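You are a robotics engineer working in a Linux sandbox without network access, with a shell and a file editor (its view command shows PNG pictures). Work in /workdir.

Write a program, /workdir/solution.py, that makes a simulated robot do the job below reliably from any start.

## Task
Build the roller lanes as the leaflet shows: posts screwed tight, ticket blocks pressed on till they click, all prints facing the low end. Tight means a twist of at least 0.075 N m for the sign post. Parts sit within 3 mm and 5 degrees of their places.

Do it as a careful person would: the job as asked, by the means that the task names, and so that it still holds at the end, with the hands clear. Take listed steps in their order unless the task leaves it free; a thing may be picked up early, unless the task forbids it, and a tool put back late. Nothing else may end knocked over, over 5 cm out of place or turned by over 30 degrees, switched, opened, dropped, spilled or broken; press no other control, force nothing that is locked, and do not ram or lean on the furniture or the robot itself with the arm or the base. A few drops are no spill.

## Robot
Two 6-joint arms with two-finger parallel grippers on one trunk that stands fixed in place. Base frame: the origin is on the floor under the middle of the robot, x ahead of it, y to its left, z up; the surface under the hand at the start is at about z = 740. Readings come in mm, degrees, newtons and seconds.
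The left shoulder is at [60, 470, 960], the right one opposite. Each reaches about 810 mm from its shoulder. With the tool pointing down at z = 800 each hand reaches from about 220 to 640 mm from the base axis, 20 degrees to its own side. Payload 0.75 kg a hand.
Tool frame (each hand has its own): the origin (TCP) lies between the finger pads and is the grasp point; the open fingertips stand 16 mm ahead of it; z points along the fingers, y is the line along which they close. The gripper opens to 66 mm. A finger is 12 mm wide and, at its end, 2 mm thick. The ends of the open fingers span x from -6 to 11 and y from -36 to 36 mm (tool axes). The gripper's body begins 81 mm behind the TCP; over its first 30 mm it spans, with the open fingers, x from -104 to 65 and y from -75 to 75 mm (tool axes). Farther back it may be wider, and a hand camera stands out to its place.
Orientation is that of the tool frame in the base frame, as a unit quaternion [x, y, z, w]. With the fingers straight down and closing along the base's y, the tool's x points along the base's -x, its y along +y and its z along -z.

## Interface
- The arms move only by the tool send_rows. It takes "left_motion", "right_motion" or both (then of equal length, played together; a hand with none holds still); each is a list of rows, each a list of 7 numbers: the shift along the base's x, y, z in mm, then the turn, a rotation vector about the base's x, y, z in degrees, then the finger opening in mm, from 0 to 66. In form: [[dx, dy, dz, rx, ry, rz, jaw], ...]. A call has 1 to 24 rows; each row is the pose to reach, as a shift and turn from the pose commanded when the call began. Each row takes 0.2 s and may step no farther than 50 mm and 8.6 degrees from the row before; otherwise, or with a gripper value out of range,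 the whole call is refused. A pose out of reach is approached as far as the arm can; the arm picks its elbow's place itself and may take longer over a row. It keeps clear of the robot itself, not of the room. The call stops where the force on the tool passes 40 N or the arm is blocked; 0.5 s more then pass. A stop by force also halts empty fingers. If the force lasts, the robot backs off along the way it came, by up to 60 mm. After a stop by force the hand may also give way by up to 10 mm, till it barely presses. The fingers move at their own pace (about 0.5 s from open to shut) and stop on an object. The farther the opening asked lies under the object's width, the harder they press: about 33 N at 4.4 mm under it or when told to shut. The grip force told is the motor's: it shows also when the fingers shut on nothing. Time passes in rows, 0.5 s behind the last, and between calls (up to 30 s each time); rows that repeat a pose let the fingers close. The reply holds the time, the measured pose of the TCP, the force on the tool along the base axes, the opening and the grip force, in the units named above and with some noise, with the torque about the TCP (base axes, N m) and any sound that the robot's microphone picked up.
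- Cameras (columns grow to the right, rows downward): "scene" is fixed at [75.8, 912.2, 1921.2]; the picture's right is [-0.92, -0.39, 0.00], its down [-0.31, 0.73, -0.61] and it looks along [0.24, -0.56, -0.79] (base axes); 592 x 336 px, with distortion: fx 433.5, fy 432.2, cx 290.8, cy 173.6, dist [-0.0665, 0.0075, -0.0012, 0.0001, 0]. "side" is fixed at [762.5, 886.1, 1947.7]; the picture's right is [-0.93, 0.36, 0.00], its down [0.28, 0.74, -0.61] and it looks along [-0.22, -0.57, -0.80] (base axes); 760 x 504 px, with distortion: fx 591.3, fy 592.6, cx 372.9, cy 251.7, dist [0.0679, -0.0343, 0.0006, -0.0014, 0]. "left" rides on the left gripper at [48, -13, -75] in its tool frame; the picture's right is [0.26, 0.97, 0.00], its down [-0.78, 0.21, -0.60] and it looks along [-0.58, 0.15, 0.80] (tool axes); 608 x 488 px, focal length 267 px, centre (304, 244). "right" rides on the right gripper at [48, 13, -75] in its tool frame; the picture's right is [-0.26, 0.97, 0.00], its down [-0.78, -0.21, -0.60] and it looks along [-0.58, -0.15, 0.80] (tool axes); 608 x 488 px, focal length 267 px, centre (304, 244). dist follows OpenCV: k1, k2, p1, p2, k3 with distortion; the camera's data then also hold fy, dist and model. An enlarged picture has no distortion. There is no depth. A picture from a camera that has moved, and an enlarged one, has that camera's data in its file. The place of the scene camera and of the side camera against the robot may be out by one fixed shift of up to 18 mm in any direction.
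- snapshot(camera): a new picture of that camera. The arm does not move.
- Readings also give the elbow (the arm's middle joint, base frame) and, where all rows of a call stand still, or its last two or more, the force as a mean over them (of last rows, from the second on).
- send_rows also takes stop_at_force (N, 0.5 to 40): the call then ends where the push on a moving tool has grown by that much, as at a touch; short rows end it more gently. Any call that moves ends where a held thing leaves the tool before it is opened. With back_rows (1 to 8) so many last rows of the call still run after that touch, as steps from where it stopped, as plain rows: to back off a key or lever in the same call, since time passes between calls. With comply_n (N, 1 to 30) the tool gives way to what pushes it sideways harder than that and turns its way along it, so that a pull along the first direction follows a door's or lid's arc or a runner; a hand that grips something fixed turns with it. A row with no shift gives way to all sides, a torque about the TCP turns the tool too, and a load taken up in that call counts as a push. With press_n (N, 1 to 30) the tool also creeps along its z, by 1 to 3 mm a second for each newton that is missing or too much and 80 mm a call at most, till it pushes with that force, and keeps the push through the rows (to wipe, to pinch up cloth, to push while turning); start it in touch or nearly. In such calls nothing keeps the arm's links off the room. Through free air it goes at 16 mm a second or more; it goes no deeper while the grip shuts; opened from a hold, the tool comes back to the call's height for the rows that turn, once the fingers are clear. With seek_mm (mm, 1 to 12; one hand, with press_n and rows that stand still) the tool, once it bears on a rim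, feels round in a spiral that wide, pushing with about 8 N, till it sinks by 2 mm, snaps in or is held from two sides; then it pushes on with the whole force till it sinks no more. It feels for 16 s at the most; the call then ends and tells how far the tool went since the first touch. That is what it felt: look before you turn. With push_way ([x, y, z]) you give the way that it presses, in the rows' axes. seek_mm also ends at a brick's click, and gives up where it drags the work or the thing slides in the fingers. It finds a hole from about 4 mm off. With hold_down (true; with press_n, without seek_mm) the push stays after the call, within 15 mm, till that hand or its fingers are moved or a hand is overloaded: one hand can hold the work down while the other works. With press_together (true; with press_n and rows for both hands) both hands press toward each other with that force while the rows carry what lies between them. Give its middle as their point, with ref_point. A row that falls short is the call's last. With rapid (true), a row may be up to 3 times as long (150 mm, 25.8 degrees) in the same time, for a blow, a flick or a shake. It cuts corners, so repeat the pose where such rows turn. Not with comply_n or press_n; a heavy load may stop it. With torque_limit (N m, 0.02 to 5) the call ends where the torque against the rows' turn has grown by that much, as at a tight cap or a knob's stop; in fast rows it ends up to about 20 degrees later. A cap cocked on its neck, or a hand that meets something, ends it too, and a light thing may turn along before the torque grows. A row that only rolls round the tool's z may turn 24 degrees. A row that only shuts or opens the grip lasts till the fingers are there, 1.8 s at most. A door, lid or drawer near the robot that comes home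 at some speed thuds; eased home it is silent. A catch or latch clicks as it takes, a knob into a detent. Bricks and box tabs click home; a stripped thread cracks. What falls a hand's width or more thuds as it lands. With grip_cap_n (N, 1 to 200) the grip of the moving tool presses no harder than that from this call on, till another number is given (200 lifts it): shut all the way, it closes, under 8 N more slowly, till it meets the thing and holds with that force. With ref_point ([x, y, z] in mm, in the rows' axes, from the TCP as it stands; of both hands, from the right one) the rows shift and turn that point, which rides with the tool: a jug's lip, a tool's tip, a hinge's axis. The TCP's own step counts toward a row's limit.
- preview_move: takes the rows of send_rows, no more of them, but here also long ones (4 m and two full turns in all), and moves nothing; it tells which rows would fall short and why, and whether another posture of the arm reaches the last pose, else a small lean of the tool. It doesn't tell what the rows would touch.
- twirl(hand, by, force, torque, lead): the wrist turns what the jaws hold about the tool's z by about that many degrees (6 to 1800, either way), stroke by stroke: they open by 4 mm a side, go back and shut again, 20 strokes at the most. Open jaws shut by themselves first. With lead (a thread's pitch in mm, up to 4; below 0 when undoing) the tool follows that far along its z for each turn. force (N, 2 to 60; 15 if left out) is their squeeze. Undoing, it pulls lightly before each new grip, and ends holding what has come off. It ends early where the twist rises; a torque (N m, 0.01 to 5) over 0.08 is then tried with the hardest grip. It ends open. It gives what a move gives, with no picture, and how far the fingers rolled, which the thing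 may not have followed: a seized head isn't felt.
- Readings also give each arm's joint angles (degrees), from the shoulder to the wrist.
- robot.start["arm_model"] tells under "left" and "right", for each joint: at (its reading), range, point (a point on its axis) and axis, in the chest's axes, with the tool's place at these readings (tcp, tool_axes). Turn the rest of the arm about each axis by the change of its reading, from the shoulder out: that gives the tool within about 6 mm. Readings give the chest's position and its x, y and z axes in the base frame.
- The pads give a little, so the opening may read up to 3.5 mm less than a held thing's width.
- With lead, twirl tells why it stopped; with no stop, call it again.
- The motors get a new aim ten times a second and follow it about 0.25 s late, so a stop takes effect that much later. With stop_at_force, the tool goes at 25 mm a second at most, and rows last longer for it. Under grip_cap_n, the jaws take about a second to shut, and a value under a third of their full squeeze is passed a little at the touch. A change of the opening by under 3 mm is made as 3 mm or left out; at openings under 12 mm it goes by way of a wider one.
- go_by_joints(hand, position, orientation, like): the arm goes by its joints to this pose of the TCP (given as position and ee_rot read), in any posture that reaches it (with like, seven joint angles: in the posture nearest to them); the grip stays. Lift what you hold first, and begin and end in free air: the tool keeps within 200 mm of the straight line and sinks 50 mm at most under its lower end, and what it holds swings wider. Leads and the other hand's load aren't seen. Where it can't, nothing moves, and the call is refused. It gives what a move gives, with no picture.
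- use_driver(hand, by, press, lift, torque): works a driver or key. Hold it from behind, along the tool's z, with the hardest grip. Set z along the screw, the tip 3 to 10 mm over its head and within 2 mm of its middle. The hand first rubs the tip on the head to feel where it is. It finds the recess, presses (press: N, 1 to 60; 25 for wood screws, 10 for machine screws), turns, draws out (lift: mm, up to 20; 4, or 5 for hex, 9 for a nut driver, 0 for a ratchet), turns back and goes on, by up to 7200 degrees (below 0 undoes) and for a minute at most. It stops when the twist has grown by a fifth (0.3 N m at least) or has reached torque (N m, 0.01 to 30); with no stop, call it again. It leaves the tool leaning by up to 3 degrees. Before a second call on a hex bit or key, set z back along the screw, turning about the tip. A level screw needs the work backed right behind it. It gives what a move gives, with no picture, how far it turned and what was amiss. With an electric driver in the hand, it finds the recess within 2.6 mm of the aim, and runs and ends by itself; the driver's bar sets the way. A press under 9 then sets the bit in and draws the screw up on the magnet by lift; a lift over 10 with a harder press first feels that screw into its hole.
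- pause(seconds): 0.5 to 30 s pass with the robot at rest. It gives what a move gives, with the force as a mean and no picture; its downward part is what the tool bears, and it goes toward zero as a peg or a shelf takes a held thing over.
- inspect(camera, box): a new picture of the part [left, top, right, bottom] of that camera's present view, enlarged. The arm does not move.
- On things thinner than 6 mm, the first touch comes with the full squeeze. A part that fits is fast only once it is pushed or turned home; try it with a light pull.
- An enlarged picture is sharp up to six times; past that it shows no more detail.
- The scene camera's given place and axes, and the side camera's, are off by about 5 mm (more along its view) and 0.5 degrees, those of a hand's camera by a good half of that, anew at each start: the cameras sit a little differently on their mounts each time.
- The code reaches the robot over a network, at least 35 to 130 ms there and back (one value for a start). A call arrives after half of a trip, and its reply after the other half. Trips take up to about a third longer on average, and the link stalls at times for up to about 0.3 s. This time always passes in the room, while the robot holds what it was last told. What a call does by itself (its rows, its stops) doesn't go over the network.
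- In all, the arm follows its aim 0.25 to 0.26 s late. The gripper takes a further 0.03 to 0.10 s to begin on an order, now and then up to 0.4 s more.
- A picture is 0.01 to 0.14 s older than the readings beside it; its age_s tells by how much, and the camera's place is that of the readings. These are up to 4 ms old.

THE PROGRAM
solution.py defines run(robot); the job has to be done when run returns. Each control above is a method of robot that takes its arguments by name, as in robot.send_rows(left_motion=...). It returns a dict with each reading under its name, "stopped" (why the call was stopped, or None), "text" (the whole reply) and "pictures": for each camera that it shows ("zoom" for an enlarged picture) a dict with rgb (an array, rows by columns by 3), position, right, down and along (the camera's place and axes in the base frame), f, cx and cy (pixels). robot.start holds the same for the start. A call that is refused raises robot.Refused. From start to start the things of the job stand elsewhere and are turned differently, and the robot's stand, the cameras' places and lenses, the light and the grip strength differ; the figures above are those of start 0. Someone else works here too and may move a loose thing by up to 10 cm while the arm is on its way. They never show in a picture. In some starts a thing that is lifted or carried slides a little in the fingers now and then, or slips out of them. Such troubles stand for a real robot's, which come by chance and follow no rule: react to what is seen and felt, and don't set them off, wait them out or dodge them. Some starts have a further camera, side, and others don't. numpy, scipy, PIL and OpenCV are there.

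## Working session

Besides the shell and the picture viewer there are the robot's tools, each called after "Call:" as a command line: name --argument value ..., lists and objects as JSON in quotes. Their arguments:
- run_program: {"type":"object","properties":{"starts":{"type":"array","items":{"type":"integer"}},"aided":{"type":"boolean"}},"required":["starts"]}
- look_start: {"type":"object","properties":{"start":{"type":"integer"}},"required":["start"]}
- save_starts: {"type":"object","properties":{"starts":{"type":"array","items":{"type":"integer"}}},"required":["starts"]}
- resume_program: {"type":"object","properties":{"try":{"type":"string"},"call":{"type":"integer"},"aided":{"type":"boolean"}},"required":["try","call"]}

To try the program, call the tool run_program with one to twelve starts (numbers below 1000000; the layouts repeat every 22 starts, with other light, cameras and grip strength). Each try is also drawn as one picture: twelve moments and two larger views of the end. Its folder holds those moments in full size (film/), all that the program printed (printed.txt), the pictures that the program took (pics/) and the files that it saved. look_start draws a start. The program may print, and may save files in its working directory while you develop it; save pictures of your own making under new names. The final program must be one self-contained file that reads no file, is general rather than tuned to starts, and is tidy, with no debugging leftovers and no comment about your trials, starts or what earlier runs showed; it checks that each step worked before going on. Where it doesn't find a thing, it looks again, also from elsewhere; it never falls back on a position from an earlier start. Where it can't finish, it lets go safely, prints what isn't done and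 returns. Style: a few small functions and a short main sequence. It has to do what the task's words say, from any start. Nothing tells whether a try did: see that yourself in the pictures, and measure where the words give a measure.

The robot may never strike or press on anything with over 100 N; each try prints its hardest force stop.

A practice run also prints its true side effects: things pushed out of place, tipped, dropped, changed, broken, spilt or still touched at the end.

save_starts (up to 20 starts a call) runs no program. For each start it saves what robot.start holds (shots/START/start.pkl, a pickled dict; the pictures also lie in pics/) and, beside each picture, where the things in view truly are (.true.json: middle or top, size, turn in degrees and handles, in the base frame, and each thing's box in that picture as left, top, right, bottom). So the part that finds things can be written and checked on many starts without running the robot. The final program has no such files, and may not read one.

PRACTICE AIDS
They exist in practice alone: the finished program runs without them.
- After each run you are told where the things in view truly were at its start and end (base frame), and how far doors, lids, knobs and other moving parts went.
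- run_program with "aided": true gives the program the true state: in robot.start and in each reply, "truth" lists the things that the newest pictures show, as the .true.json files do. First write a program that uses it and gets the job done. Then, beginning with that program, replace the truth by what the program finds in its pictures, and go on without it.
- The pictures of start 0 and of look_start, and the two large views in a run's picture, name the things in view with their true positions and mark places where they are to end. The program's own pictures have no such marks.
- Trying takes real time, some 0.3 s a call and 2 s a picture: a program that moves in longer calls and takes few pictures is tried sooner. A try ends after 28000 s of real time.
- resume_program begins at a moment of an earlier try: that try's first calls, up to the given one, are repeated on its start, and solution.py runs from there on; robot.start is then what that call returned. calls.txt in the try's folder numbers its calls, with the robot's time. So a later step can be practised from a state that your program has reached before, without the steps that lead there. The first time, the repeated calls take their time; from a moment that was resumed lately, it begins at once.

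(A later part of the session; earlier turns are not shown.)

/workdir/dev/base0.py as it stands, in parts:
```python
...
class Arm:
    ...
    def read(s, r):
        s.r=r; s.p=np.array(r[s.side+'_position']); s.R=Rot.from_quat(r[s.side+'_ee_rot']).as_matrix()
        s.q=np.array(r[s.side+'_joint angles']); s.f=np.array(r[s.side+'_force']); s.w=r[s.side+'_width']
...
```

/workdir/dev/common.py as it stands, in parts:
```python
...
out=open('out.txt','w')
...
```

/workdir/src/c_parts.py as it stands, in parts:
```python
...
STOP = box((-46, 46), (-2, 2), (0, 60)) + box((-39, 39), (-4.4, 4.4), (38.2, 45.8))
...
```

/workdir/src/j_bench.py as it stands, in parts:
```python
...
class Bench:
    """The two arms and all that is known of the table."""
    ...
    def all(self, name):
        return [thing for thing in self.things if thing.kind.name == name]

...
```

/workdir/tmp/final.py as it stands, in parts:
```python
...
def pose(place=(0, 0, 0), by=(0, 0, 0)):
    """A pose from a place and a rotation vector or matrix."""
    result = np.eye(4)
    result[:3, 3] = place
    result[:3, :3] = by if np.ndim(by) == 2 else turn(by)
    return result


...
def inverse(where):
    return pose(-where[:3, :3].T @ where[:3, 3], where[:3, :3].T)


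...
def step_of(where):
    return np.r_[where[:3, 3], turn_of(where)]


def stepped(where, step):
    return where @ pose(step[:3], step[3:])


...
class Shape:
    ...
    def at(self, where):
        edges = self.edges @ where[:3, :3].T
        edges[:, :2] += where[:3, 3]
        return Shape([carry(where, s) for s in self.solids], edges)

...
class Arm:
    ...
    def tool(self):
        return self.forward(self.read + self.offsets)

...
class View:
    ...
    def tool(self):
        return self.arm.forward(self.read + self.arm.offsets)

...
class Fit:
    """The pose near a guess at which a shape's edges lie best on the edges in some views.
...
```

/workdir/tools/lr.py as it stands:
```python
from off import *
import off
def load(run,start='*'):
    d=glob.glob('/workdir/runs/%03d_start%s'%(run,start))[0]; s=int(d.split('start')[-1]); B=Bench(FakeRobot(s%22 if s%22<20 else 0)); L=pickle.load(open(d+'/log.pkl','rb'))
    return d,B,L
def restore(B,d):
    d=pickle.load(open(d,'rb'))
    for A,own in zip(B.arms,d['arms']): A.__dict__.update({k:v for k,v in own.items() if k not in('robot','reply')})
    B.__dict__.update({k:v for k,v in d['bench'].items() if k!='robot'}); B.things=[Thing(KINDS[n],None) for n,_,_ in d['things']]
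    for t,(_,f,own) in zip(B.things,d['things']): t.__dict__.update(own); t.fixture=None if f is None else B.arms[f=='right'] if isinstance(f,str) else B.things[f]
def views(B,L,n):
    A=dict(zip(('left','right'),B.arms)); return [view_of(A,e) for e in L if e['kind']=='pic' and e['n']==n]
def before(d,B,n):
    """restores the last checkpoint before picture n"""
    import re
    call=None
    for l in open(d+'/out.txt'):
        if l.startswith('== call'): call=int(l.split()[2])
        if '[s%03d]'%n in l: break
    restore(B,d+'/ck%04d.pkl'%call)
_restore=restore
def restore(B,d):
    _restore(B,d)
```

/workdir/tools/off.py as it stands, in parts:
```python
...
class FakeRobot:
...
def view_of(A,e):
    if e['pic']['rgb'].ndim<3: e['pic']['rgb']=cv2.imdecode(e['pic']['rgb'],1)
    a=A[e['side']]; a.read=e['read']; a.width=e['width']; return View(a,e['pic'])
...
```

```bash
cd /workdir; cat src/c_parts.py; sed -n '/^class Fit/,$p' src/e_sight.py
```

```text
# ---------------------------------------------------------------- the gripper and the parts

@lru_cache(maxsize=64)
def fingers(opening):
    tip = np.vstack([corners((-4, 10), (-1, 2.5), [17]), corners((-16, 21), (3, 22), [-40])])
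    root = np.vstack([corners((-17.5, 16), (4, 15), [-18]), corners((-19.5, 22), (4, 27), [-38]),
                      corners((-17, 26), (3, 25), (-42, -55)), corners((-17, 22), (4, 27), [-72])])
    return Shape([(part + [0, opening / 2, 0]) * [1, side, 1] for part in (tip, root) for side in (-1, 1)])


def rail_top():
    points = [(-105, 53), (-102.5, 55.5), (-99, 55.5), (-96.5, 53), (-96.5, 5), (-91.5, 5), (-91.5, 53),
              (-89, 55.5), (-83, 55.5)]
    for y, z in AXLES:
        points += [(y - 6, z + 13.5), (y - 3.5, z + 11), (y - 3.5, z - 3), (y + 3.5, z - 3), (y + 3.5, z + 11),
                   (y + 6, z + 13.5)]
    return points + [(102.5, 46.5), (105, 44)]


DECK_TOP, HOLDER_TOP, TRAY_TOP = TABLE + 21.0, TABLE + 16.0, TABLE + 6.0
LANES, RAIL_LINES, STUD_LINE, PIN_LINE, STOP_LINE = (-48, 48), (-96, 0, 96), 126, -127, -94
AXLES = [(-60 + 48 * k, 18 + 5 * k) for k in range(4)]

STUD, PIN = round_part((4, 0), (4, 10.5), (3, 11.5)), round_part((4, 0), (4, 10), (2.5, 14))
DECK = sum([rectangle((x - 5.5, x + 5.5), ys, 0) for x in RAIL_LINES for ys in ((37.5, 82.5), (-79.5, -50.5))]
           + [peg.at(flat(x, y, 0)) for peg, y in ((STUD, STUD_LINE), (PIN, PIN_LINE)) for x in LANES],
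           box((-112, 112), (-140, 140), (-18, 0)))
HOLDER = box((-20, 240), (-110, 110), (-16, 0))
RIBS = Shape([corners((-92, 92), (-95, 95), (0, 8.9))])
TRAY = box((-100, 100), (-125, 125), (0, 6)) + RIBS
RAIL = comb(8, rail_top(), 0)
POST = round_part((7.5, 0), (7.5, 100)) + round_part((4, 100), (4, 115.5), (2.5, 119))
STOP = box((-46, 46), (-2, 2), (0, 60)) + box((-39, 39), (-4.4, 4.4), (38.2, 45.8))
ROLLER = (round_part((9.5, -38.5), (11, -37), (11, 37), (9.5, 38.5))
          + round_part((3, 38.5), (3, 46)) + round_part((3, -46), (3, -38.5))).at(pose(by=(0, 90, 0)))
LABEL = (loop([(-27.4, -9, 1.8), (27.4, -9, 1.8), (27.4, -9, 30), (-27.4, -9, 30)])
         + lines([((-27.4, -9, 10.4), (-7.2, -9, 10.4)), ((-7.2, -9, 8.4), (27.4, -9, 8.4))]))
SEAM = corners((-30, 30), (-9, 9), [10])[[0, 1, 3, 2]]
BLOCK = box((-30, 30), (-9, 9), (0, 32)) + LABEL + lines(zip(SEAM, SEAM[1:])) + loop(ring(4.3, 0))
HEADER = sum([loop(ring(4.3, z) + [x, 0, 0]) for x in LANES for z in (0, 14)],
             box((-95, 95), (-14, -10), (0, 50)) + box((-95, 95), (-10, 10), (0, 14)))
class Fit:
    """The pose near a guess at which a shape's edges lie best on the edges in some views.

    spread says how far off the guess may be, in mm and degrees along the shape's own axes.
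    """

    def __init__(self, views, shape, guess, spread, reaches=(6, 4, 3, 2), hiders=()):
        self.place, self.share, self.count = guess, 0.0, 0
        self.knowledge = prior = np.diag(1 / np.square(spread, dtype=float))
        for reach in reaches:
            self.pairs = [p for p in (self.match(view, shape, hiders, reach) for view in views) if p]
            if not self.pairs:
                return
            for _ in range(4):
                miss, slope, plain = (np.concatenate(x) for x in zip(*(self.misses(*p) for p in self.pairs)))
                weight = plain / (1 + (miss / (0.3 * reach)) ** 2) ** 2
                self.knowledge = slope.T * weight @ slope + prior
                pull = slope.T * weight @ miss - prior @ step_of(inverse(guess) @ self.place)
                self.place = stepped(self.place, np.linalg.solve(self.knowledge, pull))
            self.weight, self.count = weight, int(np.sum((plain > 0) & (abs(miss) < 1)))
            self.share = self.count / len(miss)

    def match(self, view, shape, hiders, reach):
        points, along = view.samples(shape, self.place, hiders)
        if len(points):
            at, normal = view.across(inverse(view.camera) @ self.place, points, along)
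            return (view, points, normal, *view.nearest_edges(at, normal, reach))

    def misses(self, view, points, normal, found, plain):
        local = inverse(view.camera) @ self.place
        seen = carry(local, points)
        slope = np.c_[normal, -(normal * seen[:, :2]).sum(1) / seen[:, 2]] * view.focal / seen[:, 2:] @ local[:3, :3]
        return ((found - view.pixels(seen)) * normal).sum(1), np.c_[slope, np.radians(np.cross(points, slope))], plain


def scan(view, shape, guess, steps, hiders=(), best=2):
    """Those steps from a guess that put the shape's edges best on the picture's."""
    points, along = view.samples(shape, guess, hiders)
    if len(points) < 8:
        return []
    points, along = (x[::len(points) // 150 + 1] for x in (points, along))
    local = inverse(view.camera) @ guess
    turns = local[:3, :3] @ turn(steps[:, 3:])
    seen = points @ turns.transpose(0, 2, 1) + carry(local, steps[:, :3])[:, None]
    at = view.pixels(seen)
    way = unit(view.pixels(seen + along @ turns.transpose(0, 2, 1)) - at)
    slope = view.pick(view.slopes, at)
    agree = abs(way[..., 0] * slope[..., 1] - way[..., 1] * slope[..., 0]) - abs((way * slope).sum(2))
    score, found = (agree * view.pick(view.clear, at)).mean(1), []
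    for _ in range(best):
        k = score.argmax()
        found.append(stepped(guess, steps[k]))
        score[length(at - at[k]).mean(1) < 3] = -1
    return found


def lattice(spread, counts):
    return np.array(list(itertools.product(*(np.linspace(-s, s, n) if n > 1 else [0] for s, n in zip(spread, counts)))))


def flat_lattice(shift, shifts, yaw, yaws):
    return lattice((shift, shift, 0, 0, 0, yaw), (shifts, shifts, 1, 1, 1, yaws))
```

```bash
cd /workdir; cat src/d_arm.py
```

```text
# ---------------------------------------------------------------- arms

ELBOW, FOREARM, HAND = np.array([59.55, 0.0, 300.0]), 300.0, 199.7
FRICTION = np.array([0.18, 1.1, 0.45, 0.15, 0.22, 0.2])
SOFTNESS = np.array([0.38, 0.38, 0.15, 0.9, 0.3, 0.9])
JOINT_PACE = np.array([8, 2.5, 4, 15, 15, 15])
LOWEST, HIGHEST = np.array([-60, -60, 14, -115, 14, -172]), np.array([140, 71.5, 170, 115, 123, 172])
REACH = 603.0
KNUCKLES = np.array([(-100, 0, -100, 1), (60, 0, -90, 1), (0, 70, -95, 1), (0, -70, -95, 1), (0, 0, -200, 1)])
TRUNK, TRUNK_GAP = np.array([-14, 116, 715]), 247


def spin(axis, degrees):
    c, s = np.cos(np.radians(degrees)), np.sin(np.radians(degrees))
    return np.array([[c, 0, s], [0, 1, 0], [-s, 0, c]] if axis == "y" else [[c, -s, 0], [s, c, 0], [0, 0, 1]])


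class Arm:
    """One arm: its kinematics, its calibration and moves that allow for sag and friction."""

    def __init__(self, robot, side):
        self.robot, self.side = robot, side
        self.sign = 1 if side == "left" else -1
        self.shoulder = np.array([60.0, 470.0 * self.sign, 960.0])
        self.home = pointing((330, 470 * self.sign, 1060), 0)
        self.offsets, self.mount_error, self.mounts, self.mishaps = np.zeros(6), np.zeros(6), [], []
        self.band, self.slack = FRICTION.copy(), np.array([0, -0.6, 0, 0, 0, 0.0])
        self.take(robot.start)
        self.aim = self.read + self.sag(self.read) + self.band * self.slack
        self.jaw, self.wood, self.snapped = 66.0, None, False

    def chain(self, q):
        """The tool's pose, the joints' axes and points on them."""
        base = spin("z", -self.sign * q[0])
        elbow = self.shoulder + base @ spin("y", q[1]) @ ELBOW
        fore = base @ spin("y", q[1] + q[2])
        wrist = elbow + FOREARM * fore[:, 2]
        hand = fore @ spin("z", -self.sign * q[3]) @ spin("y", q[4])
        tool = pose(wrist + HAND * hand[:, 2], hand @ spin("z", -self.sign * q[5]))
        axes = [-self.sign * UP, base[:, 1], base[:, 1], -self.sign * fore[:, 2], hand[:, 1], -self.sign * hand[:, 2]]
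        return tool, np.array(axes), np.array([self.shoulder, self.shoulder, elbow, wrist, wrist, wrist])

    def forward(self, q):
        return self.chain(q)[0]

    def jacobian(self, q):
        tool, axes, points = self.chain(q)
        return np.vstack([np.radians(np.cross(axes, tool[:3, 3] - points).T), axes.T])

    def stretch(self, tool):
        return length(tool[..., :3, 3] - HAND * tool[..., :3, 2] - self.shoulder)

    def joints(self, tool):
        x, y, z = (tool[..., :3, 3] - HAND * tool[..., :3, 2] - self.shoulder).T
        upper, kink = length(ELBOW), np.arctan2(ELBOW[0], ELBOW[2])
        bend = np.arccos(np.clip((x * x + y * y + z * z - upper ** 2 - FOREARM ** 2) / (2 * upper * FOREARM), -1, 1))
        lift = np.arctan2(np.hypot(x, y), z) - np.arctan2(FOREARM * np.sin(bend), upper + FOREARM * np.cos(bend))
        bearing = np.arctan2(y, x)
        rest = Rotation.from_euler("YZ", -np.stack([lift + bend, bearing], -1)).as_matrix() @ tool[..., :3, :3]
        twist, roll = np.arctan2(rest[..., 1, 2], rest[..., 0, 2]), np.arctan2(rest[..., 2, 1], -rest[..., 2, 0])
        tilt, way = np.arccos(np.clip(rest[..., 2, 2], -1, 1)), -self.sign
        return np.degrees(np.stack([way * bearing, lift - kink, bend + kink, way * twist, tilt, way * roll], -1))

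    def spare(self, tool):
        """How far a pose lies inside the arm's range and off the trunk, in mm or in degrees of a joint."""
        q, stretch = self.joints(tool) - self.offsets, self.stretch(tool)
        gap = length((abs(KNUCKLES @ np.swapaxes(tool, -1, -2))[..., :3] - TRUNK).clip(0)).min(-1) - TRUNK_GAP
        return np.min([np.minimum(q - LOWEST, HIGHEST - q).min(-1), REACH - stretch, stretch - 200, gap], 0)

    def sag(self, q):
        _, _, points = self.chain(q)
        elbow, wrist = length(points[2:4, :2] - self.shoulder[:2])
        return np.array([0, -0.0028 * wrist - 0.0002 * elbow, -0.001 * (wrist - elbow), 0, 0, 0])

    def take(self, reply):
        self.reply, self.width = reply, reply[self.side + "_width"]
        self.force = np.array(reply[self.side + "_force"])
        q = np.delete(reply[self.side + "_joint angles"], 2)
        told = pose(reply[self.side + "_position"], Rotation.from_quat(reply[self.side + "_ee_rot"]).as_matrix())
        model, weight = self.forward(q), np.repeat([10.0, 14.0], 3)
        miss = np.r_[told[:3, 3] - model[:3, 3], turn_of(told @ inverse(model))]
        jac = self.jacobian(q) * weight[:, None]
        self.read = q + np.linalg.solve(jac.T @ jac + np.eye(6) / 0.04 ** 2, jac.T @ (miss * weight))

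    @property
    def tool(self):
        return self.forward(self.read + self.offsets)

    place = tool

    @property
    def lens(self):
        """The camera's pose in the tool frame."""
        told = np.mean(self.mounts[:12], axis=0)
        return stepped(pose(told[:3], told[3:]), self.mount_error)

    def rows(self, aims):
        """Takes as many joint aims off a list as one call can play, and gives their rows."""
        start = last = self.forward(self.aim)
        rows = []
        while aims and len(rows) < 22:
            self.aim = aims.pop(0)
            goal = self.forward(self.aim)
            parts = int(max(length(goal[:3, 3] - last[:3, 3]) / 48, length(turn_of(goal @ inverse(last))) / 8.3)) + 1
            for row in (between(last, goal, (k + 1) / parts) for k in range(parts)):
                rows.append(np.r_[row[:3, 3] - start[:3, 3], turn_of(row @ inverse(start)), self.jaw].tolist())
            last = goal
        return rows

    def heed(self, reply):
        self.take(reply)
        self.snapped |= "snap" in reply["text"]
        if reply["stopped"]:
            self.slack = np.zeros(6)
            self.aim = self.read + self.sag(self.read)
            raise Trouble("the %s arm was stopped: %s" % (self.side, reply["stopped"]))

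    def send(self, aims):
        aims = list(aims)
        while aims:
            self.heed(self.robot.send_rows(**{self.side + "_motion": self.rows(aims)}))

    def effort(self, q, force, point):
        """How far the joints' aims must lead for the hand to push with a force at a point of the tool."""
        tool, axes, points = self.chain(q)
        return SOFTNESS * (np.cross(axes, carry(tool, point) - points) @ force) / 1000

    def aims(self, path, push=None, point=(0, 0, 0)):
        """The aims that lead the arm along true joint angles, pushing with a force if one is given."""
        last, aims = self.read, []
        for q in path:
            q = q - self.offsets
            self.slack = np.clip(self.slack + (q - last) / 0.06, -1, 1)
            aims.append(q + self.sag(q) + self.band * self.slack + (0 if push is None else self.effort(q, push, point)))
            last = q
        return aims

    def follow(self, path, push=None, point=(0, 0, 0)):
        """Follows true joint angles; in free air the end reading corrects the account of the aim."""
        before = self.read
        self.send(self.aims(path, push, point))
        if push is None:
            loose = np.clip((self.aim - self.read - self.sag(self.read)) / self.band, -1, 1)
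            self.slack = np.where((abs(self.read - before) > 0.12) & (abs(self.slack) > 0.99), self.slack, loose)
            self.aim = self.read + self.sag(self.read) + self.band * self.slack

    def line(self, goal, pace=25.0, push=None, point=(0, 0, 0)):
        start = self.tool
        rows = max(length(goal[:3, 3] - start[:3, 3]) / pace, length(turn_of(goal @ inverse(start))) / 6,
                   *abs(self.joints(goal) - self.joints(start)) / JOINT_PACE)
        self.follow([self.joints(between(start, goal, s)) for s in eased(rows)], push, point)

    def swing(self, *goals, pace=35.0):
        """Goes through some poses, straight in its joints."""
        start, path = self.read + self.offsets, []
        for end in map(self.joints, goals):
            marks = [self.forward(q) for q in np.linspace(start, end, 6)]
            rows = sum(max(length(b[:3, 3] - a[:3, 3]) / pace, length(turn_of(b @ inverse(a))) / 7.5)
                       for a, b in zip(marks, marks[1:]))
            path += [start + s * (end - start) for s in eased(max(rows, *abs(end - start) / JOINT_PACE))]
            start = end
        self.follow(path)

    def miss(self, goal, point=(0, 0, 0)):
        return carry(goal, point) - carry(self.tool, point)

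    def approach(self, goal, point=(0, 0, 0), within=0.5, tries=8, way=-UP):
        """Comes to a pose one way with all joints' play taken up, anew till a point of the tool is in line."""
        q = self.joints(goal)
        run = q - self.joints(shifted(goal, -9 * way))
        ways = np.where(run < 0, -1, 1)
        run = ways * np.maximum(abs(run), [0.5, 0.5, 0.8, 1, 1, 1])
        aim = q - self.offsets + self.sag(q)
        for n in range(tries):
            self.send([aim - share * run + self.band * ways * (1 if share < 1 else -1)
                       for share in (1, 1, 0.7, 0.4, 0.15, 0)])
            self.slack = 1.0 * ways
            miss = self.miss(goal, point)
            if length(np.cross(miss, way)) < within * (1 + n / 10) and abs(miss @ way) < 1.5:
                break
            aim = aim + (q - self.offsets - self.read) / (n + 1.5)

    def advance(self, start, goal, pace):
        """Goes on from one pose to the next with the lead that the aim has now."""
        path = np.array([between(start, goal, s) for s in eased(length((goal - start)[:3, 3]) / pace)])
        self.send(self.aim + self.joints(path) - self.joints(start))

    def press(self, force, point=(0, 0, 0)):
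        """Pushes with about this force from where the hand stands."""
        lead = self.effort(self.read, force, point)
        aim = self.read + self.sag(self.read) + lead + self.band * np.clip(lead / 0.2, -1, 1)
        self.send(np.linspace(self.aim, aim, 5)[1:])

    def relax(self):
        self.slack = np.zeros(6)
        self.send(np.linspace(self.aim, self.read + self.sag(self.read), 3)[1:])

    def grip(self, jaw):
        if jaw != self.jaw:
            self.jaw = float(np.clip(jaw, 0, 66))
            self.send([self.aim] * (1 if jaw else 2))


def eased(rows):
    """Shares of a move, with a soft start and end."""
    if rows <= 0.3:
        return [1.0]
    count = int(np.ceil(rows)) + 2
    speed = np.minimum(np.minimum(np.arange(1, count + 1) / 2, np.arange(count, 0, -1) / 3), 1)
    return np.cumsum(speed) / speed.sum()
```

```bash
cd /workdir; cat > tools/t111.py <<'E'
import glob,re,numpy as np,collections
def nums(s): return [float(x) for x in re.findall(r'-?\d+\.?\d*(?:e-?\d+)?',s)]
S=collections.defaultdict(list); F=collections.defaultdict(list)
for d in sorted(glob.glob('/workdir/runs/04*_start*')):
    try: L=open(d+'/out.txt').read().split('\n')
    except: continue
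    kind=None; n=0; ins=False; low=[]
    for l in L:
        if l.startswith('plan '): kind=l.split()[1]; n=0; low=[]; ins=False
        if l.startswith('insert '): n+=1; ins=True; low.append(None)
        if ins and 'lowered' in l: low[-1]=round(nums(l)[2])
        if l.startswith(('== call','TROUBLE')) and n:
            S[kind].append(n); F[kind]+=low[:-1]; n=0; ins=False; low=[]
for k in S: print(k,len(S[k]),sorted(collections.Counter(S[k]).items()),sorted(F[k],key=lambda x:x or 0))
E
python3 tools/t111.py
```

```text
header 48 [(1, 40), (2, 5), (4, 2), (8, 1)] [-24, -21, -20, -20, -20, -19, -19, -19, -19, -19, -18, -18, -17, -17, -17, -15, -15, None]
post 82 [(1, 71), (2, 6), (3, 5)] [-12, -12, -12, -12, -12, -11, -11, -11, -11, -11, -11, -10, -10, -10, -9, None]
rail 115 [(1, 105), (2, 10)] [-12, -11, -11, -11, -7, -6, -6, -5, -3, None]
roller 320 [(1, 315), (2, 4), (4, 1)] [-17, -17, None, None, None, None, None]
yellow 48 [(1, 41), (2, 3), (3, 1), (7, 1), (8, 2)] [-8, -7, -7, -7, -7, -7, -7, -7, -7, -7, -7, -7, -6, -6, -6, -6, -6, -5, -5, None, None, None, None, None, None]
orange 38 [(1, 34), (2, 2), (3, 1), (4, 1)] [-10, -9, -9, -9, -8, -8, None]
stop 74 [(1, 47), (2, 12), (3, 8), (4, 2), (5, 2), (8, 3)] [-53, -44, -41, -36, -34, -34, -29, -28, -26, -24, -22, -21, -19, -18, -18, -18, -18, -17, -17, -17, -17, -17, -17, -16, -16, -16, -16, -16, -16, -16, -15, -15, -15, -15, -15, -15, -15, -15, -15, -15, -15, -14, -14, -14, -14, -13, -13, -13, -13, -12, -12, -12, -12, -12, -11, -10, -10, -10, None, None, None, None, None]
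```

```bash
cd /workdir; awk '/\[s136\]/{f=1} f{print} /\[s160\]/{exit}' runs/044_start137/out.txt | cut -c1-150 | grep -v '\[s1' 
```

```text
  fixture deck 1 0.78 504 [-0.02  0.59  1.    0.69  0.17  0.5 ]
  over [0.48 0.15 0.26] [ 0.26 -0.16 -0.22]
    stage 49.9 [ 0.18 -0.21 -3.05] [1.9 2.8 2.1]
    stage 43.3 [ 0.04 -0.16 -1.53] [4.6 2.  2.8]
    stage 36.7 [ 0.03 -0.54 -3.04] [2.6 1.6 2.6]
    stage 30.1 [-0.22 -0.69 -2.51] [2.  0.5 2.6]
    stage 23.4 [-0.3  -0.48 -2.61] [3.7 1.3 3.1]
    stage 16.8 [-0.41 -0.61 -2.48] [2.3 1.8 2.7]
    stage 10.2 [-0.94 -1.5  -4.92] [-0.5 -0.4  5.6]
  lowered [ -0.94  -1.5  -15.15] F [-0.5 -0.4  5.6] M [0.14, 0.02, 0.01] w 8.0 27.5  
insert right 1.0
  held stop 0.85 237 [-1.01  0.7  -1.56  0.19 -0.49 -0.02]
  fixture deck 1 0.79 497 [-0.28 -0.23  1.44  0.47  0.2  -0.  ]
  over [-0.07  0.47 -0.89] [0.03 0.   0.07]
    stage 49.9 [-0.12 -0.2  -1.45] [2.5 1.5 1.9]
    stage 43.3 [-0.17  0.   -1.25] [-2.2 -3.9  2.1]
    stage 36.7 [-0.51 -0.43 -2.06] [2.4 2.3 2.6]
    stage 30.1 [-0.57 -0.1  -2.  ] [3.  1.6 2.6]
    stage 23.4 [-0.47 -0.16 -2.06] [2.7 1.7 3.1]
    stage 16.8 [-0.58  0.1  -1.51] [3.  2.6 3. ]
    stage 10.2 [-1.   -1.01 -5.19] [-10.5  -9.5   4.8]
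    stage 3.6 [ -1.77  -2.62 -11.64] [ 0.  -1.5  9.2]
  lowered [ -1.77  -2.62 -15.25] F [ 0.  -1.5  9.2] M [0.04, 0.2, 0.12] w 8.0 27.2  
insert right 1.0
  held stop 0.89 249 [ 0.99  0.63  0.97  0.33  1.49 -0.04]
  fixture deck 1 0.78 481 [0.23 0.37 0.9  0.86 0.14 0.22]
  over [0.26 0.42 0.05] [ 0.3   0.1  -0.09]
    stage 49.9 [-0.24 -0.47  0.13] [9.9 7.  3.5]
    stage 43.3 [-0.38  0.84  0.31] [-5.6 -6.1  1.9]
    stage 36.7 [-0.47  0.56 -0.61] [2.2 1.6 3. ]
    stage 30.1 [-0.42  0.68 -0.43] [3.1 1.2 2.8]
    stage 23.4 [-0.3   0.95 -0.33] [2.1 0.4 2.3]
    stage 16.8 [-0.19  0.89 -0.57] [3.4 1.3 3. ]
    stage 10.2 [-1.15 -0.73 -6.49] [ 1.9 -0.8  7.3]
  lowered [ -1.15  -0.73 -16.71] F [ 1.9 -0.8  7.3] M [0.02, 0.2, 0.1] w 8.0 27.0  
insert right 1.0
  held stop 0.79 213 [-0.45  0.45  1.    0.1   2.09  0.3 ]
  fixture deck 1 0.83 520 [-0.53  0.06  0.57  0.85  0.31 -0.04]
  over [-0.36 -0.23 -0.95] [ 0.01  0.26 -0.17]
    stage 49.9 [-0.37 -0.43 -0.98] [16.3 12.1  0.9]
    stage 43.3 [-1.17 -2.32 -7.75] [9.9 7.8 0.9]
    stage 36.7 [-0.89 -2.36 -7.55] [ 6.7  3.8 -0.4]
    stage 30.1 [-0.86 -2.03 -7.62] [11.9  9.7  0.6]
    stage 23.4 [ -1.28  -3.18 -10.71] [8.9 8.5 1.2]
  lowered [ -1.28  -3.18 -34.15] F [8.9 8.5 1.2] M [-0.24, 0.2, -0.01] w 8.0 27.4  
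insert right 1.4
  held stop 0.83 227 [-1.01  0.52 -0.76  0.18 -1.    0.19]
  fixture deck 1 0.79 495 [ 0.4  -0.14  1.02  0.57  0.12 -0.03]
  over [0.62 0.65 2.7 ] [ 0.12 -0.22  0.1 ]
    stage 49.9 [-0.48 -0.37 -1.6 ] [15.8 12.5 -0.4]
    stage 43.3 [-2.12 -1.1  -5.86] [15.5 12.3  1. ]
    stage 36.7 [-2.34 -0.73 -7.07] [13.1  9.9  0.7]
    stage 30.1 [ -2.29  -2.04 -10.8 ] [11.2  8.7  0.1]
  lowered [ -2.29  -2.04 -40.86] F [11.2  8.7  0.1] M [-0.12, 0.11, 0.01] w 8.0 27.1  
insert right 1.3
  held stop 0.84 221 [-0.93  0.6  -0.78  0.18 -0.73  0.02]
  fixture deck 1 0.79 496 [-0.21 -0.26  1.34  0.55  0.16 -0.04]
  over [ 0.53 -0.26  0.62] [ 0.15 -0.11  0.08]
    stage 49.9 [1.25 0.17 0.84] [15.7 14.1 -0.3]
    stage 43.3 [ 1.34 -1.01 -2.06] [ 6.4  6.  -1.7]
    stage 36.7 [ 0.78 -1.39 -3.16] [14.9 11.9 -0.2]
    stage 30.1 [ 0.53 -1.66 -5.05] [13.4 10.4 -0.3]
    stage 23.4 [ 0.05 -1.9  -8.52] [10.4  8.2  0.5]
    stage 16.8 [-0.06 -1.86 -9.39] [10.2  8.5  0.2]
  lowered [ -0.06  -1.86 -26.22] F [10.2  8.5  0.2] M [-0.21, 0.16, 0.03] w 8.0 26.5  
insert right 1.2
  held stop 0.89 248 [ 2.25  0.63  0.57  0.3  -0.42 -0.05]
  fixture deck 1 0.80 505 [ 0.29  0.36  1.1   0.84  0.27 -0.07]
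  over [ 0.32 -0.45 -1.02] [-0.16 -0.15 -0.32]
    stage 49.9 [ 0.47 -0.48 -1.01] [ 4.3  3.4 -1.8]
    stage 43.3 [-0.84 -0.66 -3.62] [13.3 10.8 -0.2]
    stage 36.7 [-1.56 -1.07 -6.7 ] [12.7 10.4  0.6]
    stage 30.1 [-0.62 -0.54 -6.1 ] [ 1.5  0.4 -1.1]
    stage 23.4 [ -1.65  -1.58 -10.33] [9.  8.1 1.1]
  lowered [ -1.65  -1.58 -33.78] F [9.  8.1 1.1] M [-0.27, 0.21, 0.08] w 8.0 27.4  
insert right 1.1
  held stop 0.85 235 [-0.95  0.72 -0.8   0.42 -0.89 -0.14]
  fixture deck 1 0.77 484 [ 0.31 -0.02  0.16  1.05  0.26  0.05]
  over [ 0.04 -0.28 -1.42] [0.05 0.11 0.22]
    stage 49.9 [-0.39 -0.55 -0.37] [7.1 4.2 3.3]
    stage 43.3 [-0.32 -0.04 -1.98] [-2.1 -3.8  1.9]
    stage 36.7 [-0.4   0.16 -0.89] [-2.4 -2.3  0.9]
    stage 30.1 [-0.51 -0.25 -2.2 ] [4.1 1.4 2.9]
    stage 23.4 [-0.66 -0.44 -2.21] [2.4 1.7 3. ]
    stage 16.8 [-0.57 -0.   -1.94] [2.8 0.8 2.7]
    stage 10.2 [-0.43 -0.07 -2.03] [2.4 1.2 2.7]
    stage 3.6 [-0.38  0.29 -2.54] [3.7 1.7 2.7]
    stage -3.0 [-1.42 -1.7  -7.59] [-11.8 -11.5   7. ]
  lowered [-1.42 -1.7  -4.59] F [-11.8 -11.5   7. ] M [0.33, -0.13, 0.04] w 8.0 27.2  
  fixture deck 1 0.77 707 [-0.21 -1.39  2.65  0.07  0.11 -0.22]
  seat stop 0.88 156 [ 0.38 -0.25 -0.31 -0.07  1.26 -0.23]
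```

```bash
cd /workdir; cat tools/off.py | head -40; cat tools/two.sh; ls tools | tr '\n' ' '; sed -n '1,/^class Fit/p' src/e_sight.py; sed -n '/^class Thing/,$p' src/g_world.py
```

```text
"""offline helpers: load src, fake arms"""
import sys,pickle,glob,json,time
sys.path.insert(0,'/workdir/tools')
for f in sorted(glob.glob('/workdir/src/*.py')): exec(compile(open(f).read(),f,'exec'),globals())
from util import loadpic, grid
from mont import mont
say=show=state=checkpoint=peek=lambda *a:None
np.set_printoptions(precision=2, suppress=True, linewidth=200)
class FakeRobot:
    def __init__(s,start): s.start=pickle.load(open(f'/workdir/shots/{start}/start.pkl','rb'))
def arms_for(start):
    r=FakeRobot(start); return {s:Arm(r,s) for s in ('left','right')}
def view_of(A,e):
    if e['pic']['rgb'].ndim<3: e['pic']['rgb']=cv2.imdecode(e['pic']['rgb'],1)
    a=A[e['side']]; a.read=e['read']; a.width=e['width']; return View(a,e['pic'])
def draw(view,things,scale=2,im=None,col=(0,0,255),hiders=(),gamma=1.0):
    if im is None: im=cv2.resize((255*(view.rgb[:,:,::-1]/255.)**gamma).astype(np.uint8),None,fx=scale,fy=scale,interpolation=cv2.INTER_CUBIC)
    for shape,where in things:
        P,D=view.samples(shape,where,hiders,4/scale*1.5)
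        for u in view.pixels(carry(inverse(view.camera)@where,P)): cv2.circle(im,(int((u[0]+.5)*scale*16-8),int((u[1]+.5)*scale*16-8)),10,col,-1,cv2.LINE_AA,4)
    return im
def ray(view,uv):
    c=view.camera; return c[:3,3],unit(c[:3,:3]@np.r_[(np.array(uv,float)-view.centre)/view.focal,1])
def meet(rays):
    M=[np.eye(3)-np.outer(d,d) for o,d in rays]; p=np.linalg.solve(sum(M),sum(m@o for m,(o,d) in zip(M,rays)))
    return p,[round(float(length(m@(p-o))),2) for m,(o,d) in zip(M,rays)]
def on_plane(r,where,axis,value):
    i=inverse(where); o=carry(i,r[0]); d=i[:3,:3]@r[1]; return o+d*(value-o[axis])/d[axis]
def load_run(run):
    run=glob.glob(f'/workdir/runs/{run:03d}_*')[0] if isinstance(run,int) else run
    start=int(run.split('start')[-1]); A=arms_for(start); c=pickle.load(open(f'/workdir/tmp/cal_{start}.pkl','rb'))
    for s,a in A.items(): a.offsets,a.mount_error,a.mounts=c[s]
    L=pickle.load(open(run+'/log.pkl','rb')); V={}
    for e in L:
        if e['kind']=='pic': v=view_of(A,e); v.entry=e; V.setdefault(e['tag'],[]).append(v)
    return A,V,c['deck'],L
def rectify(view,where,axis,value,us,vs,k=6,gamma=.7,step=10):
    ax=[i for i in range(3) if i!=axis]; U,W=np.meshgrid(np.arange(us[0],us[1],1/k),np.arange(vs[1],vs[0],-1/k)); P=np.full(U.shape+(3,),float(value)); P[...,ax[0]]=U; P[...,ax[1]]=W
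    im=cv2.remap((255*(view.rgb[:,:,::-1]/255.)**gamma).astype(np.uint8),view.pixels(carry(inverse(view.camera)@where,P)).astype(np.float32),None,cv2.INTER_CUBIC)
    for u in range(-400,400,step):
#!/bin/bash
export OMP_NUM_THREADS=1 OPENBLAS_NUM_THREADS=1; p=$1; shift
(timeout 570 python3 $p 0 "$@" > ../tmp/a.txt 2>&1 & timeout 570 python3 $p 1 "$@" > ../tmp/b.txt 2>&1; wait); sort ../tmp/a.txt ../tmp/b.txt
cases.py dry.py dryall.sh e1.py e200.py e201.py e202.py e203.py e204.py e205.py e80.py e81.py e82.py e83.py e84.py e85.py e86.py e87.py e88.py e89.py e90.py e91.py e92.py e93.py e94.py ed.py held.py kin0.py lay.py lr.py mkcases.py mont.py off.py ss.py stats.py strip.py sv.py t1.py t10.py t100.py t101.py t102.py t103.py t104.py t105.py t106.py t107.py t108.py t109.py t11.py t110.py t111.py t12.py t13.py t14.py t15.py t16.py t17.py t18.py t19.py t2.py t20.py t21.py t22.py t23.py t24.py t3.py t30.py t31.py t32.py t33.py t34.py t35.py t36.py t37.py t38.py t39.py t4.py t40.py t41.py t42.py t43.py t44.py t45.py t46.py t47.py t48.py t49.py t5.py t50.py t51.py t52.py t53.py t54.py t55.py t56.py t57.py t58.py t59.py t6.py t60.py t61.py t62.py t63.py t64.py t65.py t66.py t6b.py t7.py t70.py t71.py t72.py t73.py t74.py t75.py t76.py t77.py t8.py t80.py t81.py t82.py t83.py t84.py t85.py t86.py t87.py t88.py t9.py t90.py t91.py t92.py t93.py t94.py t95.py t96.py t97.py t98.py t99.py top.py tr.sh two.sh util.py vis0.py 

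# ---------------------------------------------------------------- pictures

class View:
    """A picture from a hand camera, with the place that the arm's calibration gives it."""

    def __init__(self, arm, picture):
        self.arm, self.read, self.width, self.rgb = arm, arm.read, arm.width, picture["rgb"]
        self.focal, self.centre = picture["f"], np.array([picture["cx"], picture["cy"]]) - 0.5
        self.size = np.array(self.rgb.shape[1::-1])
        axes = Rotation.from_matrix(np.column_stack([picture[k] for k in ("right", "down", "along")]))
        arm.mounts.append(step_of(inverse(arm.forward(arm.read)) @ pose(picture["position"], axes.as_matrix())))
        self.blind = fingers(self.width)
        self.smooth = cv2.GaussianBlur(self.rgb.astype(np.float32), (0, 0), 0.8)

    @property
    def tool(self):
        return self.arm.forward(self.read + self.arm.offsets)

    @property
    def camera(self):
        return self.tool @ self.arm.lens

    def pixels(self, points):
        """Where points given in the camera's frame show."""
        return points[..., :2] / np.maximum(points[..., 2:], 1.0) * self.focal + self.centre

    def cover(self, shape, where):
        """The pixels that a shape covers, from its pose in the camera's frame."""
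        mask = np.zeros(self.size[::-1], np.uint8)
        for solid in shape.solids:
            cv2.fillConvexPoly(mask, cv2.convexHull(self.pixels(carry(where, solid)).astype(np.int32)), 1)
        return mask

    @cached_property
    def clear(self):
        """The pixels that the fingers, and what they hold, leave free."""
        mask = self.cover(self.blind, inverse(self.arm.lens))
        mask[[0, -1]] = mask[:, [0, -1]] = 1
        return cv2.dilate(mask, np.ones((7, 7), np.uint8)) == 0

    def behind(self, load):
        """The same view, blind where a held part shows."""
        view = copy(self)
        if load:
            view.blind += load.shape.at(load.local)
            vars(view).pop("clear", None)
        return view

    def pick(self, image, pixels):
        column, row = np.moveaxis(np.clip(np.rint(pixels), 0, self.size - 1).astype(int), -1, 0)
        return image[row, column]

    def shows(self, points):
        return (points[..., 2] > 15) & self.pick(self.clear, self.pixels(points))

    def samples(self, shape, where, hiders=(), step=5.0):
        """Points on a shape's edges that should show here, and the edges' directions."""
        local = inverse(self.camera) @ where
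        eye = inverse(local)[:3, 3]
        a, b, one, other = shape.edges.transpose(1, 0, 2)
        live = ((a - eye) * one).sum(1) * ((a - eye) * other).sum(1) <= 0
        a, b = a[live], b[live]
        near, far = carry(local, a), carry(local, b)
        spans = length(np.cross(near, far)) / np.maximum(length(near + far) / 2, 60) ** 2 * self.focal
        ends = np.cumsum(spans)
        marks = np.arange(step / 2, ends[-1], step)
        edge = np.searchsorted(ends, marks)
        points = b[edge] + ((ends[edge] - marks) / spans[edge])[:, None] * (a - b)[edge]
        keep = self.shows(carry(local, points))
        for other_shape, other_place in [(shape, where), *hiders]:
            into = inverse(other_place) @ where
            keep[keep] = ~other_shape.hides(carry(into, eye), carry(into, points[keep]))
        return points[keep], unit(b - a)[edge][keep]

    def across(self, local, points, along):
        """The pixels of edge points and the edges' normals in the picture."""
        at = self.pixels(carry(local, points))
        way = unit(self.pixels(carry(local, points + along)) - at)
        return at, way[:, ::-1] * [-1, 1]

    def nearest_edges(self, at, normal, reach):
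        """For each pixel the best edge along its normal, and how plain that edge is."""
        steps = np.arange(-reach - 1.5, reach + 1.6, 0.5)
        spots = at[:, None] + steps[:, None] * normal[:, None]
        sideways = normal[:, None, ::-1] * [1.5, -1.5]
        colours = np.mean([cv2.remap(self.smooth, (spots + k * sideways).astype(np.float32), None, cv2.INTER_LINEAR,
                                     borderMode=cv2.BORDER_REPLICATE) for k in (-1, 0, 1)], axis=0)
        change = length(colours[:, 2:] - colours[:, :-2])
        before, middle, after = change[:, :-2], change[:, 1:-1], change[:, 2:]
        contrast = middle / (colours[:, 2:-2].mean(2) + 25)
        worth = ((middle >= before) & (middle > after) & (contrast > 0.035)) * np.sqrt(contrast.clip(0, 0.4))
        best = np.arange(len(at)), (worth * np.exp(-(steps[2:-2] / reach) ** 2)).argmax(1)
        bend = np.minimum(before[best] - 2 * middle[best] + after[best], -1e-6)
        shift = steps[2:-2][best[1]] + (0.25 * (before[best] - after[best]) / bend).clip(-0.5, 0.5)
        return at + shift[:, None] * normal, (worth[best] > 0) * np.minimum(contrast[best] / 0.12, 1)

    @cached_property
    def tints(self):
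        """Red and blue against green, and the green itself, as logarithms."""
        return np.log(self.smooth + 4) @ np.float32([[1, 0, 0], [-1, -1, 1], [0, 1, 0]])

    @cached_property
    def colours(self):
        """Masks of the colours of the job, with the table's wood for a white balance."""
        wooden = (abs(self.tints - self.arm.wood) < (0.12, 0.15, 0.7)).all(2)
        wood = np.median(self.tints[wooden], 0) if wooden.mean() > 0.08 else self.arm.wood
        red, blue, light = np.moveaxis(self.tints - wood + (0.2, -0.32, 0), 2, 0)
        plain = (abs(red + 0.02) < 0.12) & (abs(blue) < 0.13) | (self.smooth.min(2) > 240)
        warm = red + 0.1 * (self.smooth[..., 0] > 245)
        masks = dict(wood=(abs(red - 0.2) < 0.12) & (abs(blue + 0.34) < 0.17), white=plain & (light > 0.1),
                     grey=plain & (abs(light + 0.25) < 0.5), dark=plain & (light < -0.5), blue=abs(blue - 0.4) < 0.2,
                     navy=blue > 0.62, yellow=(blue < -0.3) & (blue + 3 * red < -0.22),
                     orange=(blue < -0.33) & (warm > 0.36) & (warm - blue / 2 > 0.6),
                     red=(blue > -0.2) & (red > 0.3), pale=plain & (light > -0.5))
        for printed in ("navy", "yellow", "orange"):
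            masks[printed] = cv2.morphologyEx(np.uint8(masks[printed]), cv2.MORPH_CLOSE, np.ones((21, 21))) > 0
        return masks

    @cached_property
    def slopes(self):
        """The strongest colour change at each pixel, as a vector of length up to 1."""
        change = np.stack([cv2.Sobel(self.smooth, -1, 1 - k, k) / 8 for k in (0, 1)], -1)
        change = np.take_along_axis(change, length(change).argmax(2)[..., None, None], 2)[:, :, 0]
        contrast = length(change) / (self.smooth.mean(2) + 25)
        return unit(change) * ((contrast - 0.01) / 0.05).clip(0, 1)[..., None]


def balance(arm, views):
    """Takes the warmest of the large areas on the table to be wood, for the white balance of an arm's camera."""
    spots = corners(range(300, 800, 8), range(-700, 700, 8), [TABLE])
    seen = [(view, carry(inverse(view.camera), spots)) for view in views if view.arm is arm]
    tints = np.vstack([view.pick(view.tints, view.pixels(points[view.shows(points)])) for view, points in seen])
    tenths = np.array_split(tints[np.argsort(tints[:, 0] - tints[:, 1])], 10)
    arm.wood = np.median(tenths[7], 0)


class Fit:
class Thing:
    """A part or a fixture; one that sits in a fixture or a hand has its pose given in that one's frame."""

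    def __init__(self, kind, local, fixture=None, stray=False):
        self.kind, self.shape, self.local, self.fixture = kind, kind.shape, local, fixture
        self.examined, self.stray, self.fast, self.grip = not kind.marks, stray, False, None

    @property
    def place(self):
        return self.fixture.place @ self.local if self.fixture else self.local

    @property
    def middle(self):
        return carry(self.place, self.kind.middle)


CORNER, CELL, SIZE = np.array([100.0, -850.0]), 2.0, np.array([425, 850])
GRID = np.dstack([*np.meshgrid(*(CORNER[k] + CELL * np.arange(SIZE[k]) for k in (0, 1))), np.zeros(SIZE[::-1])])


def cells(points):
    return np.rint((points[..., :2] - CORNER) / CELL).clip(0, SIZE - 1).astype(np.int32)


def under(image, points):
    return image[tuple(cells(points).T[::-1])].T


def grown(image, by):
    return cv2.dilate(image, cv2.getStructuringElement(cv2.MORPH_ELLIPSE, (2 * round(by / CELL) + 1,) * 2))


def heights(things, ground=TABLE):
    result = np.full(SIZE[::-1], ground, np.float32)
    solids = [carry(thing.place, solid) for thing in things for solid in thing.shape.solids]
    for solid in sorted(solids, key=lambda s: s[:, 2].max()):
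        cv2.fillConvexPoly(result, cv2.convexHull(cells(solid)), solid[:, 2].max())
    return result


class Relief:
    """The heights of things over the table and the shapes in the air, for a quick test of where a hand may be."""

    def __init__(self, things, ground, aloft=()):
        tops = heights(things, ground)
        self.tops, self.aloft = {margin: grown(tops, margin) for margin in (0, 2, 4, 10)}, aloft

    def room(self, points, margin=10):
        """How far some points keep above all that is there, or within a margin beside them."""
        above = points[:, 2] - under(self.tops[margin], points)
        beside = [shape.distance(carry(inverse(at), points)).min() for shape, at in self.aloft]
        return min([above.min(initial=np.inf), *beside])

    def admits(self, tool, opening, least=0.5, margin=2):
        return (self.room(carry(tool, fingers(opening).cloud), margin) > least
                and self.room(carry(tool, PALM_POINTS), 10 if margin else 4) > 5)
```

```bash
cd /workdir/tools; cat > t112.py <<'E'
# collect first held-stop views
from lr import *
import re,os
def nums(s): return [float(x) for x in re.findall(r'-?\d+\.?\d*(?:e-?\d+)?',s)]
out=[]
for d in sorted(glob.glob('/workdir/runs/0[34]*_start*'))[int(sys.argv[1])::2]:
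    run,st=re.findall(r'(\d+)_start(\d+)',d)[0]
    if int(run)<37 or not os.path.exists(d+'/log.pkl'): continue
    T=open(d+'/out.txt').read().split('\n'); want=[]; grip=None
    for i,l in enumerate(T):
        if l.startswith('plan stop'): grip=nums(l)[-6:]; z=nums(l)[2]
        if 'held stop' in l and grip is not None:
            if abs(z-774)<.1 and T[i-1].startswith('insert'): want.append((int(nums(T[i+1])[0]),grip,nums(l)))
            grip=None
    if not want: continue
    _,B,L=load(int(run),st)
    for n,grip,res in want:
        try: before(d,B,n)
        except Exception as e: continue
        es=[e for e in L if e['kind']=='pic' and e['n']==n]
        A=B.arms[es[0]['side']=='right']
        out.append(dict(name='%s_%s_%d'%(run,st,n),es=es,grip=grip,res=res,arm={k:v for k,v in A.__dict__.items() if k not in('robot','reply')}))
pickle.dump(out,open('/workdir/tmp/stops%s.pkl'%sys.argv[1],'wb')); print(len(out))
E
./two.sh t112.py; df -h /workdir | tail -1
```

```text
45
50
/dev/vda        252G   22G   60G  28% /
```

```bash
cd /workdir/tools; cat > st.py <<'E'
from lr import *
def stops(part=None):
    S=sum([pickle.load(open('/workdir/tmp/stops%d.pkl'%k,'rb')) for k in ((0,1) if part is None else (part,))],[])
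    for s in sorted(S,key=lambda s:s['name']):
        B=Bench(FakeRobot(0)); A=B.arms[s['arm']['side']=='right']; A.__dict__.update(s['arm'])
        V=[view_of({A.side:A},e) for e in s['es']]; g=stepped(np.eye(4),np.array(s['grip']))
        yield s['name'],V,inverse(g),s['res']
E
cat > t113.py <<'E'
from st import *
for name,V,local,res in stops(int(sys.argv[1])):
    if abs(res[4]+1.7)<2 and hash(name)%6: continue
    shape=STOP.at(local); tool=V[0].tool; line=''
    seen=[]
    for z in range(-12,12,2):
        f=Fit(V,shape,tool@pose((0,0,z)),(3,.6,3,.8,4,.8),(5,3,2,2))
        s=step_of(inverse(tool)@f.place); seen.append((f.count*f.share,s[2],f.share,f.count,s[3],s[1]))
    seen.sort(reverse=True); keep=[]
    for x in seen:
        if all(abs(x[1]-k[1])>1.5 for k in keep): keep.append(x)
    print(name,'was %.1f %.2f'%(res[4],res[0]),' | '.join('z%.1f %.2f %d rx%.1f y%.1f'%k[1:] for k in keep[:3]))
E
./two.sh t113.py
```

```text
037_60_123 was -6.3 0.70 z-1.3 0.80 349 rx-1.5 y-0.9 | z-12.3 0.66 264 rx-1.3 y0.7 | z-6.7 0.46 200 rx0.9 y0.0
037_60_160 was -5.0 0.63 z-12.5 0.57 274 rx0.5 y0.1 | z-6.0 0.41 200 rx-0.2 y-0.2 | z-2.1 0.36 172 rx-0.5 y-0.3
037_63_106 was 5.3 0.74 z-0.4 0.78 205 rx0.5 y0.2 | z1.9 0.74 201 rx-0.5 y0.1 | z-4.5 0.71 181 rx0.2 y0.3
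037_63_114 was 4.7 0.72 z5.3 0.73 244 rx0.2 y0.4 | z3.1 0.70 215 rx0.3 y0.7 | z0.5 0.64 187 rx0.4 y1.0
037_78_129 was 1.4 0.87 z0.4 0.87 228 rx0.2 y0.3 | z6.2 0.46 126 rx0.5 y-0.0 | z-11.2 0.46 124 rx-0.2 y-0.5
037_78_134 was 0.3 0.75 z0.8 0.73 184 rx0.1 y0.2 | z5.9 0.46 118 rx0.2 y-0.7 | z-3.8 0.37 95 rx-0.5 y-0.0
037_84_111 was 6.9 0.51 z2.3 0.51 123 rx1.5 y0.4 | z-6.2 0.41 87 rx0.1 y-0.4 | z-4.1 0.38 83 rx0.0 y-0.6
039_115_112 was 1.2 0.75 z0.7 0.74 184 rx0.3 y0.4 | z5.9 0.50 143 rx0.1 y-0.2 | z10.5 0.40 110 rx0.4 y-0.2
039_115_117 was 2.9 0.73 z1.4 0.86 274 rx-0.3 y0.5 | z3.2 0.74 231 rx0.5 y-0.0 | z10.0 0.52 169 rx-0.2 y-0.1
039_67_100 was -1.7 0.95 z-2.6 0.95 273 rx-0.0 y0.4 | z11.7 0.44 131 rx1.1 y0.1 | z-9.0 0.41 112 rx0.3 y0.4
040_74_125 was -3.5 0.79 z11.6 0.66 202 rx1.2 y-0.1 | z-4.6 0.72 180 rx-1.1 y-0.7 | z1.7 0.64 192 rx1.2 y0.7
041_74_107 was -1.8 0.82 z-3.1 0.79 192 rx0.6 y-0.3 | z-7.2 0.58 139 rx0.1 y0.8 | z-0.5 0.54 133 rx-0.1 y0.1
041_74_112 was -1.7 0.89 z-3.5 0.80 200 rx-0.4 y-0.4 | z6.5 0.70 211 rx1.2 y0.0 | z8.3 0.62 186 rx0.9 y-0.3
041_77_107 was -1.5 0.76 z-0.9 0.77 271 rx-0.4 y-0.1 | z-5.4 0.67 233 rx0.4 y0.2 | z-3.1 0.55 196 rx-0.0 y0.6
041_77_112 was -6.1 0.65 z-2.2 0.69 206 rx0.5 y0.0 | z-7.3 0.66 191 rx0.8 y0.7 | z12.3 0.52 173 rx0.9 y-0.2
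041_79_107 was -1.6 0.87 z-2.2 0.84 201 rx1.8 y0.8 | z16.5 0.76 197 rx2.9 y-0.6 | z9.1 0.61 160 rx-1.3 y-0.5
041_80_107 was 1.2 0.73 z2.5 0.78 242 rx1.1 y0.2 | z-0.5 0.70 214 rx1.3 y0.6 | z-9.7 0.60 169 rx-1.3 y-0.8
041_82_125 was -9.1 0.69 z-10.2 0.67 207 rx-0.3 y-0.3 | z17.0 0.56 235 rx-0.7 y-0.9 | z14.1 0.51 188 rx0.8 y-0.8
042_83_105 was -1.5 0.86 z-1.2 0.84 407 rx-1.1 y-0.1 | z0.3 0.81 387 rx-1.8 y0.0 | z-5.9 0.71 341 rx-0.5 y0.1
042_88_121 was -1.3 0.76 z-1.7 0.72 206 rx1.6 y0.2 | z2.8 0.58 168 rx-1.3 y0.2 | z0.9 0.58 161 rx-0.4 y0.3
042_89_105 was -1.7 0.89 z-2.2 0.90 231 rx0.9 y0.6 | z-9.2 0.87 221 rx1.7 y1.9 | z15.9 0.64 206 rx1.8 y-0.3
042_92_104 was -2.1 0.75 z-2.8 0.77 260 rx1.0 y0.8 | z-1.3 0.80 240 rx0.3 y0.7 | z0.5 0.80 235 rx0.2 y0.5
042_92_96 was 5.1 0.78 z5.9 0.76 193 rx0.3 y0.7 | z-2.9 0.55 134 rx-1.1 y-0.6 | z-11.0 0.50 115 rx-0.8 y0.4
043_90_103 was -8.9 0.72 z-0.3 0.70 175 rx0.8 y-0.0 | z10.1 0.60 192 rx0.9 y0.3 | z12.1 0.58 183 rx1.0 y0.0
043_96_126 was -8.5 0.79 z-2.5 0.86 231 rx-1.1 y-0.5 | z12.1 0.65 193 rx0.2 y-0.6 | z7.9 0.64 177 rx-1.2 y-1.4
043_99_105 was -1.6 0.89 z0.0 0.91 271 rx-0.5 y0.0 | z-1.7 0.85 258 rx-0.3 y0.3 | z4.7 0.55 167 rx-0.5 y-0.4
043_99_110 was -1.2 0.84 z-1.9 0.86 221 rx-0.1 y0.2 | z8.7 0.65 176 rx-0.2 y-1.0 | z4.0 0.61 164 rx-0.1 y-0.4
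044_101_104 was 1.8 0.85 z2.0 0.79 204 rx0.2 y0.3 | z6.1 0.62 168 rx0.2 y-0.1 | z-3.1 0.59 158 rx-0.6 y-1.3
044_102_92 was -4.2 0.78 z-3.7 0.80 299 rx0.7 y1.3 | z-1.9 0.75 285 rx0.6 y1.1 | z-10.2 0.40 125 rx0.6 y0.9
044_104_107 was -10.9 0.69 z-3.3 0.82 218 rx-0.5 y-1.1 | z-6.9 0.65 168 rx0.0 y-0.4 | z-9.6 0.60 149 rx0.5 y0.2
044_104_118 was -6.0 0.88 z-0.6 0.90 263 rx-0.0 y-1.0 | z-6.0 0.84 233 rx0.6 y-0.1 | z-12.4 0.69 191 rx0.7 y0.4
044_105_106 was 2.9 0.89 z1.5 0.86 267 rx-0.2 y0.2 | z-5.3 0.84 248 rx0.6 y1.3 | z13.7 0.46 159 rx0.9 y0.2
```

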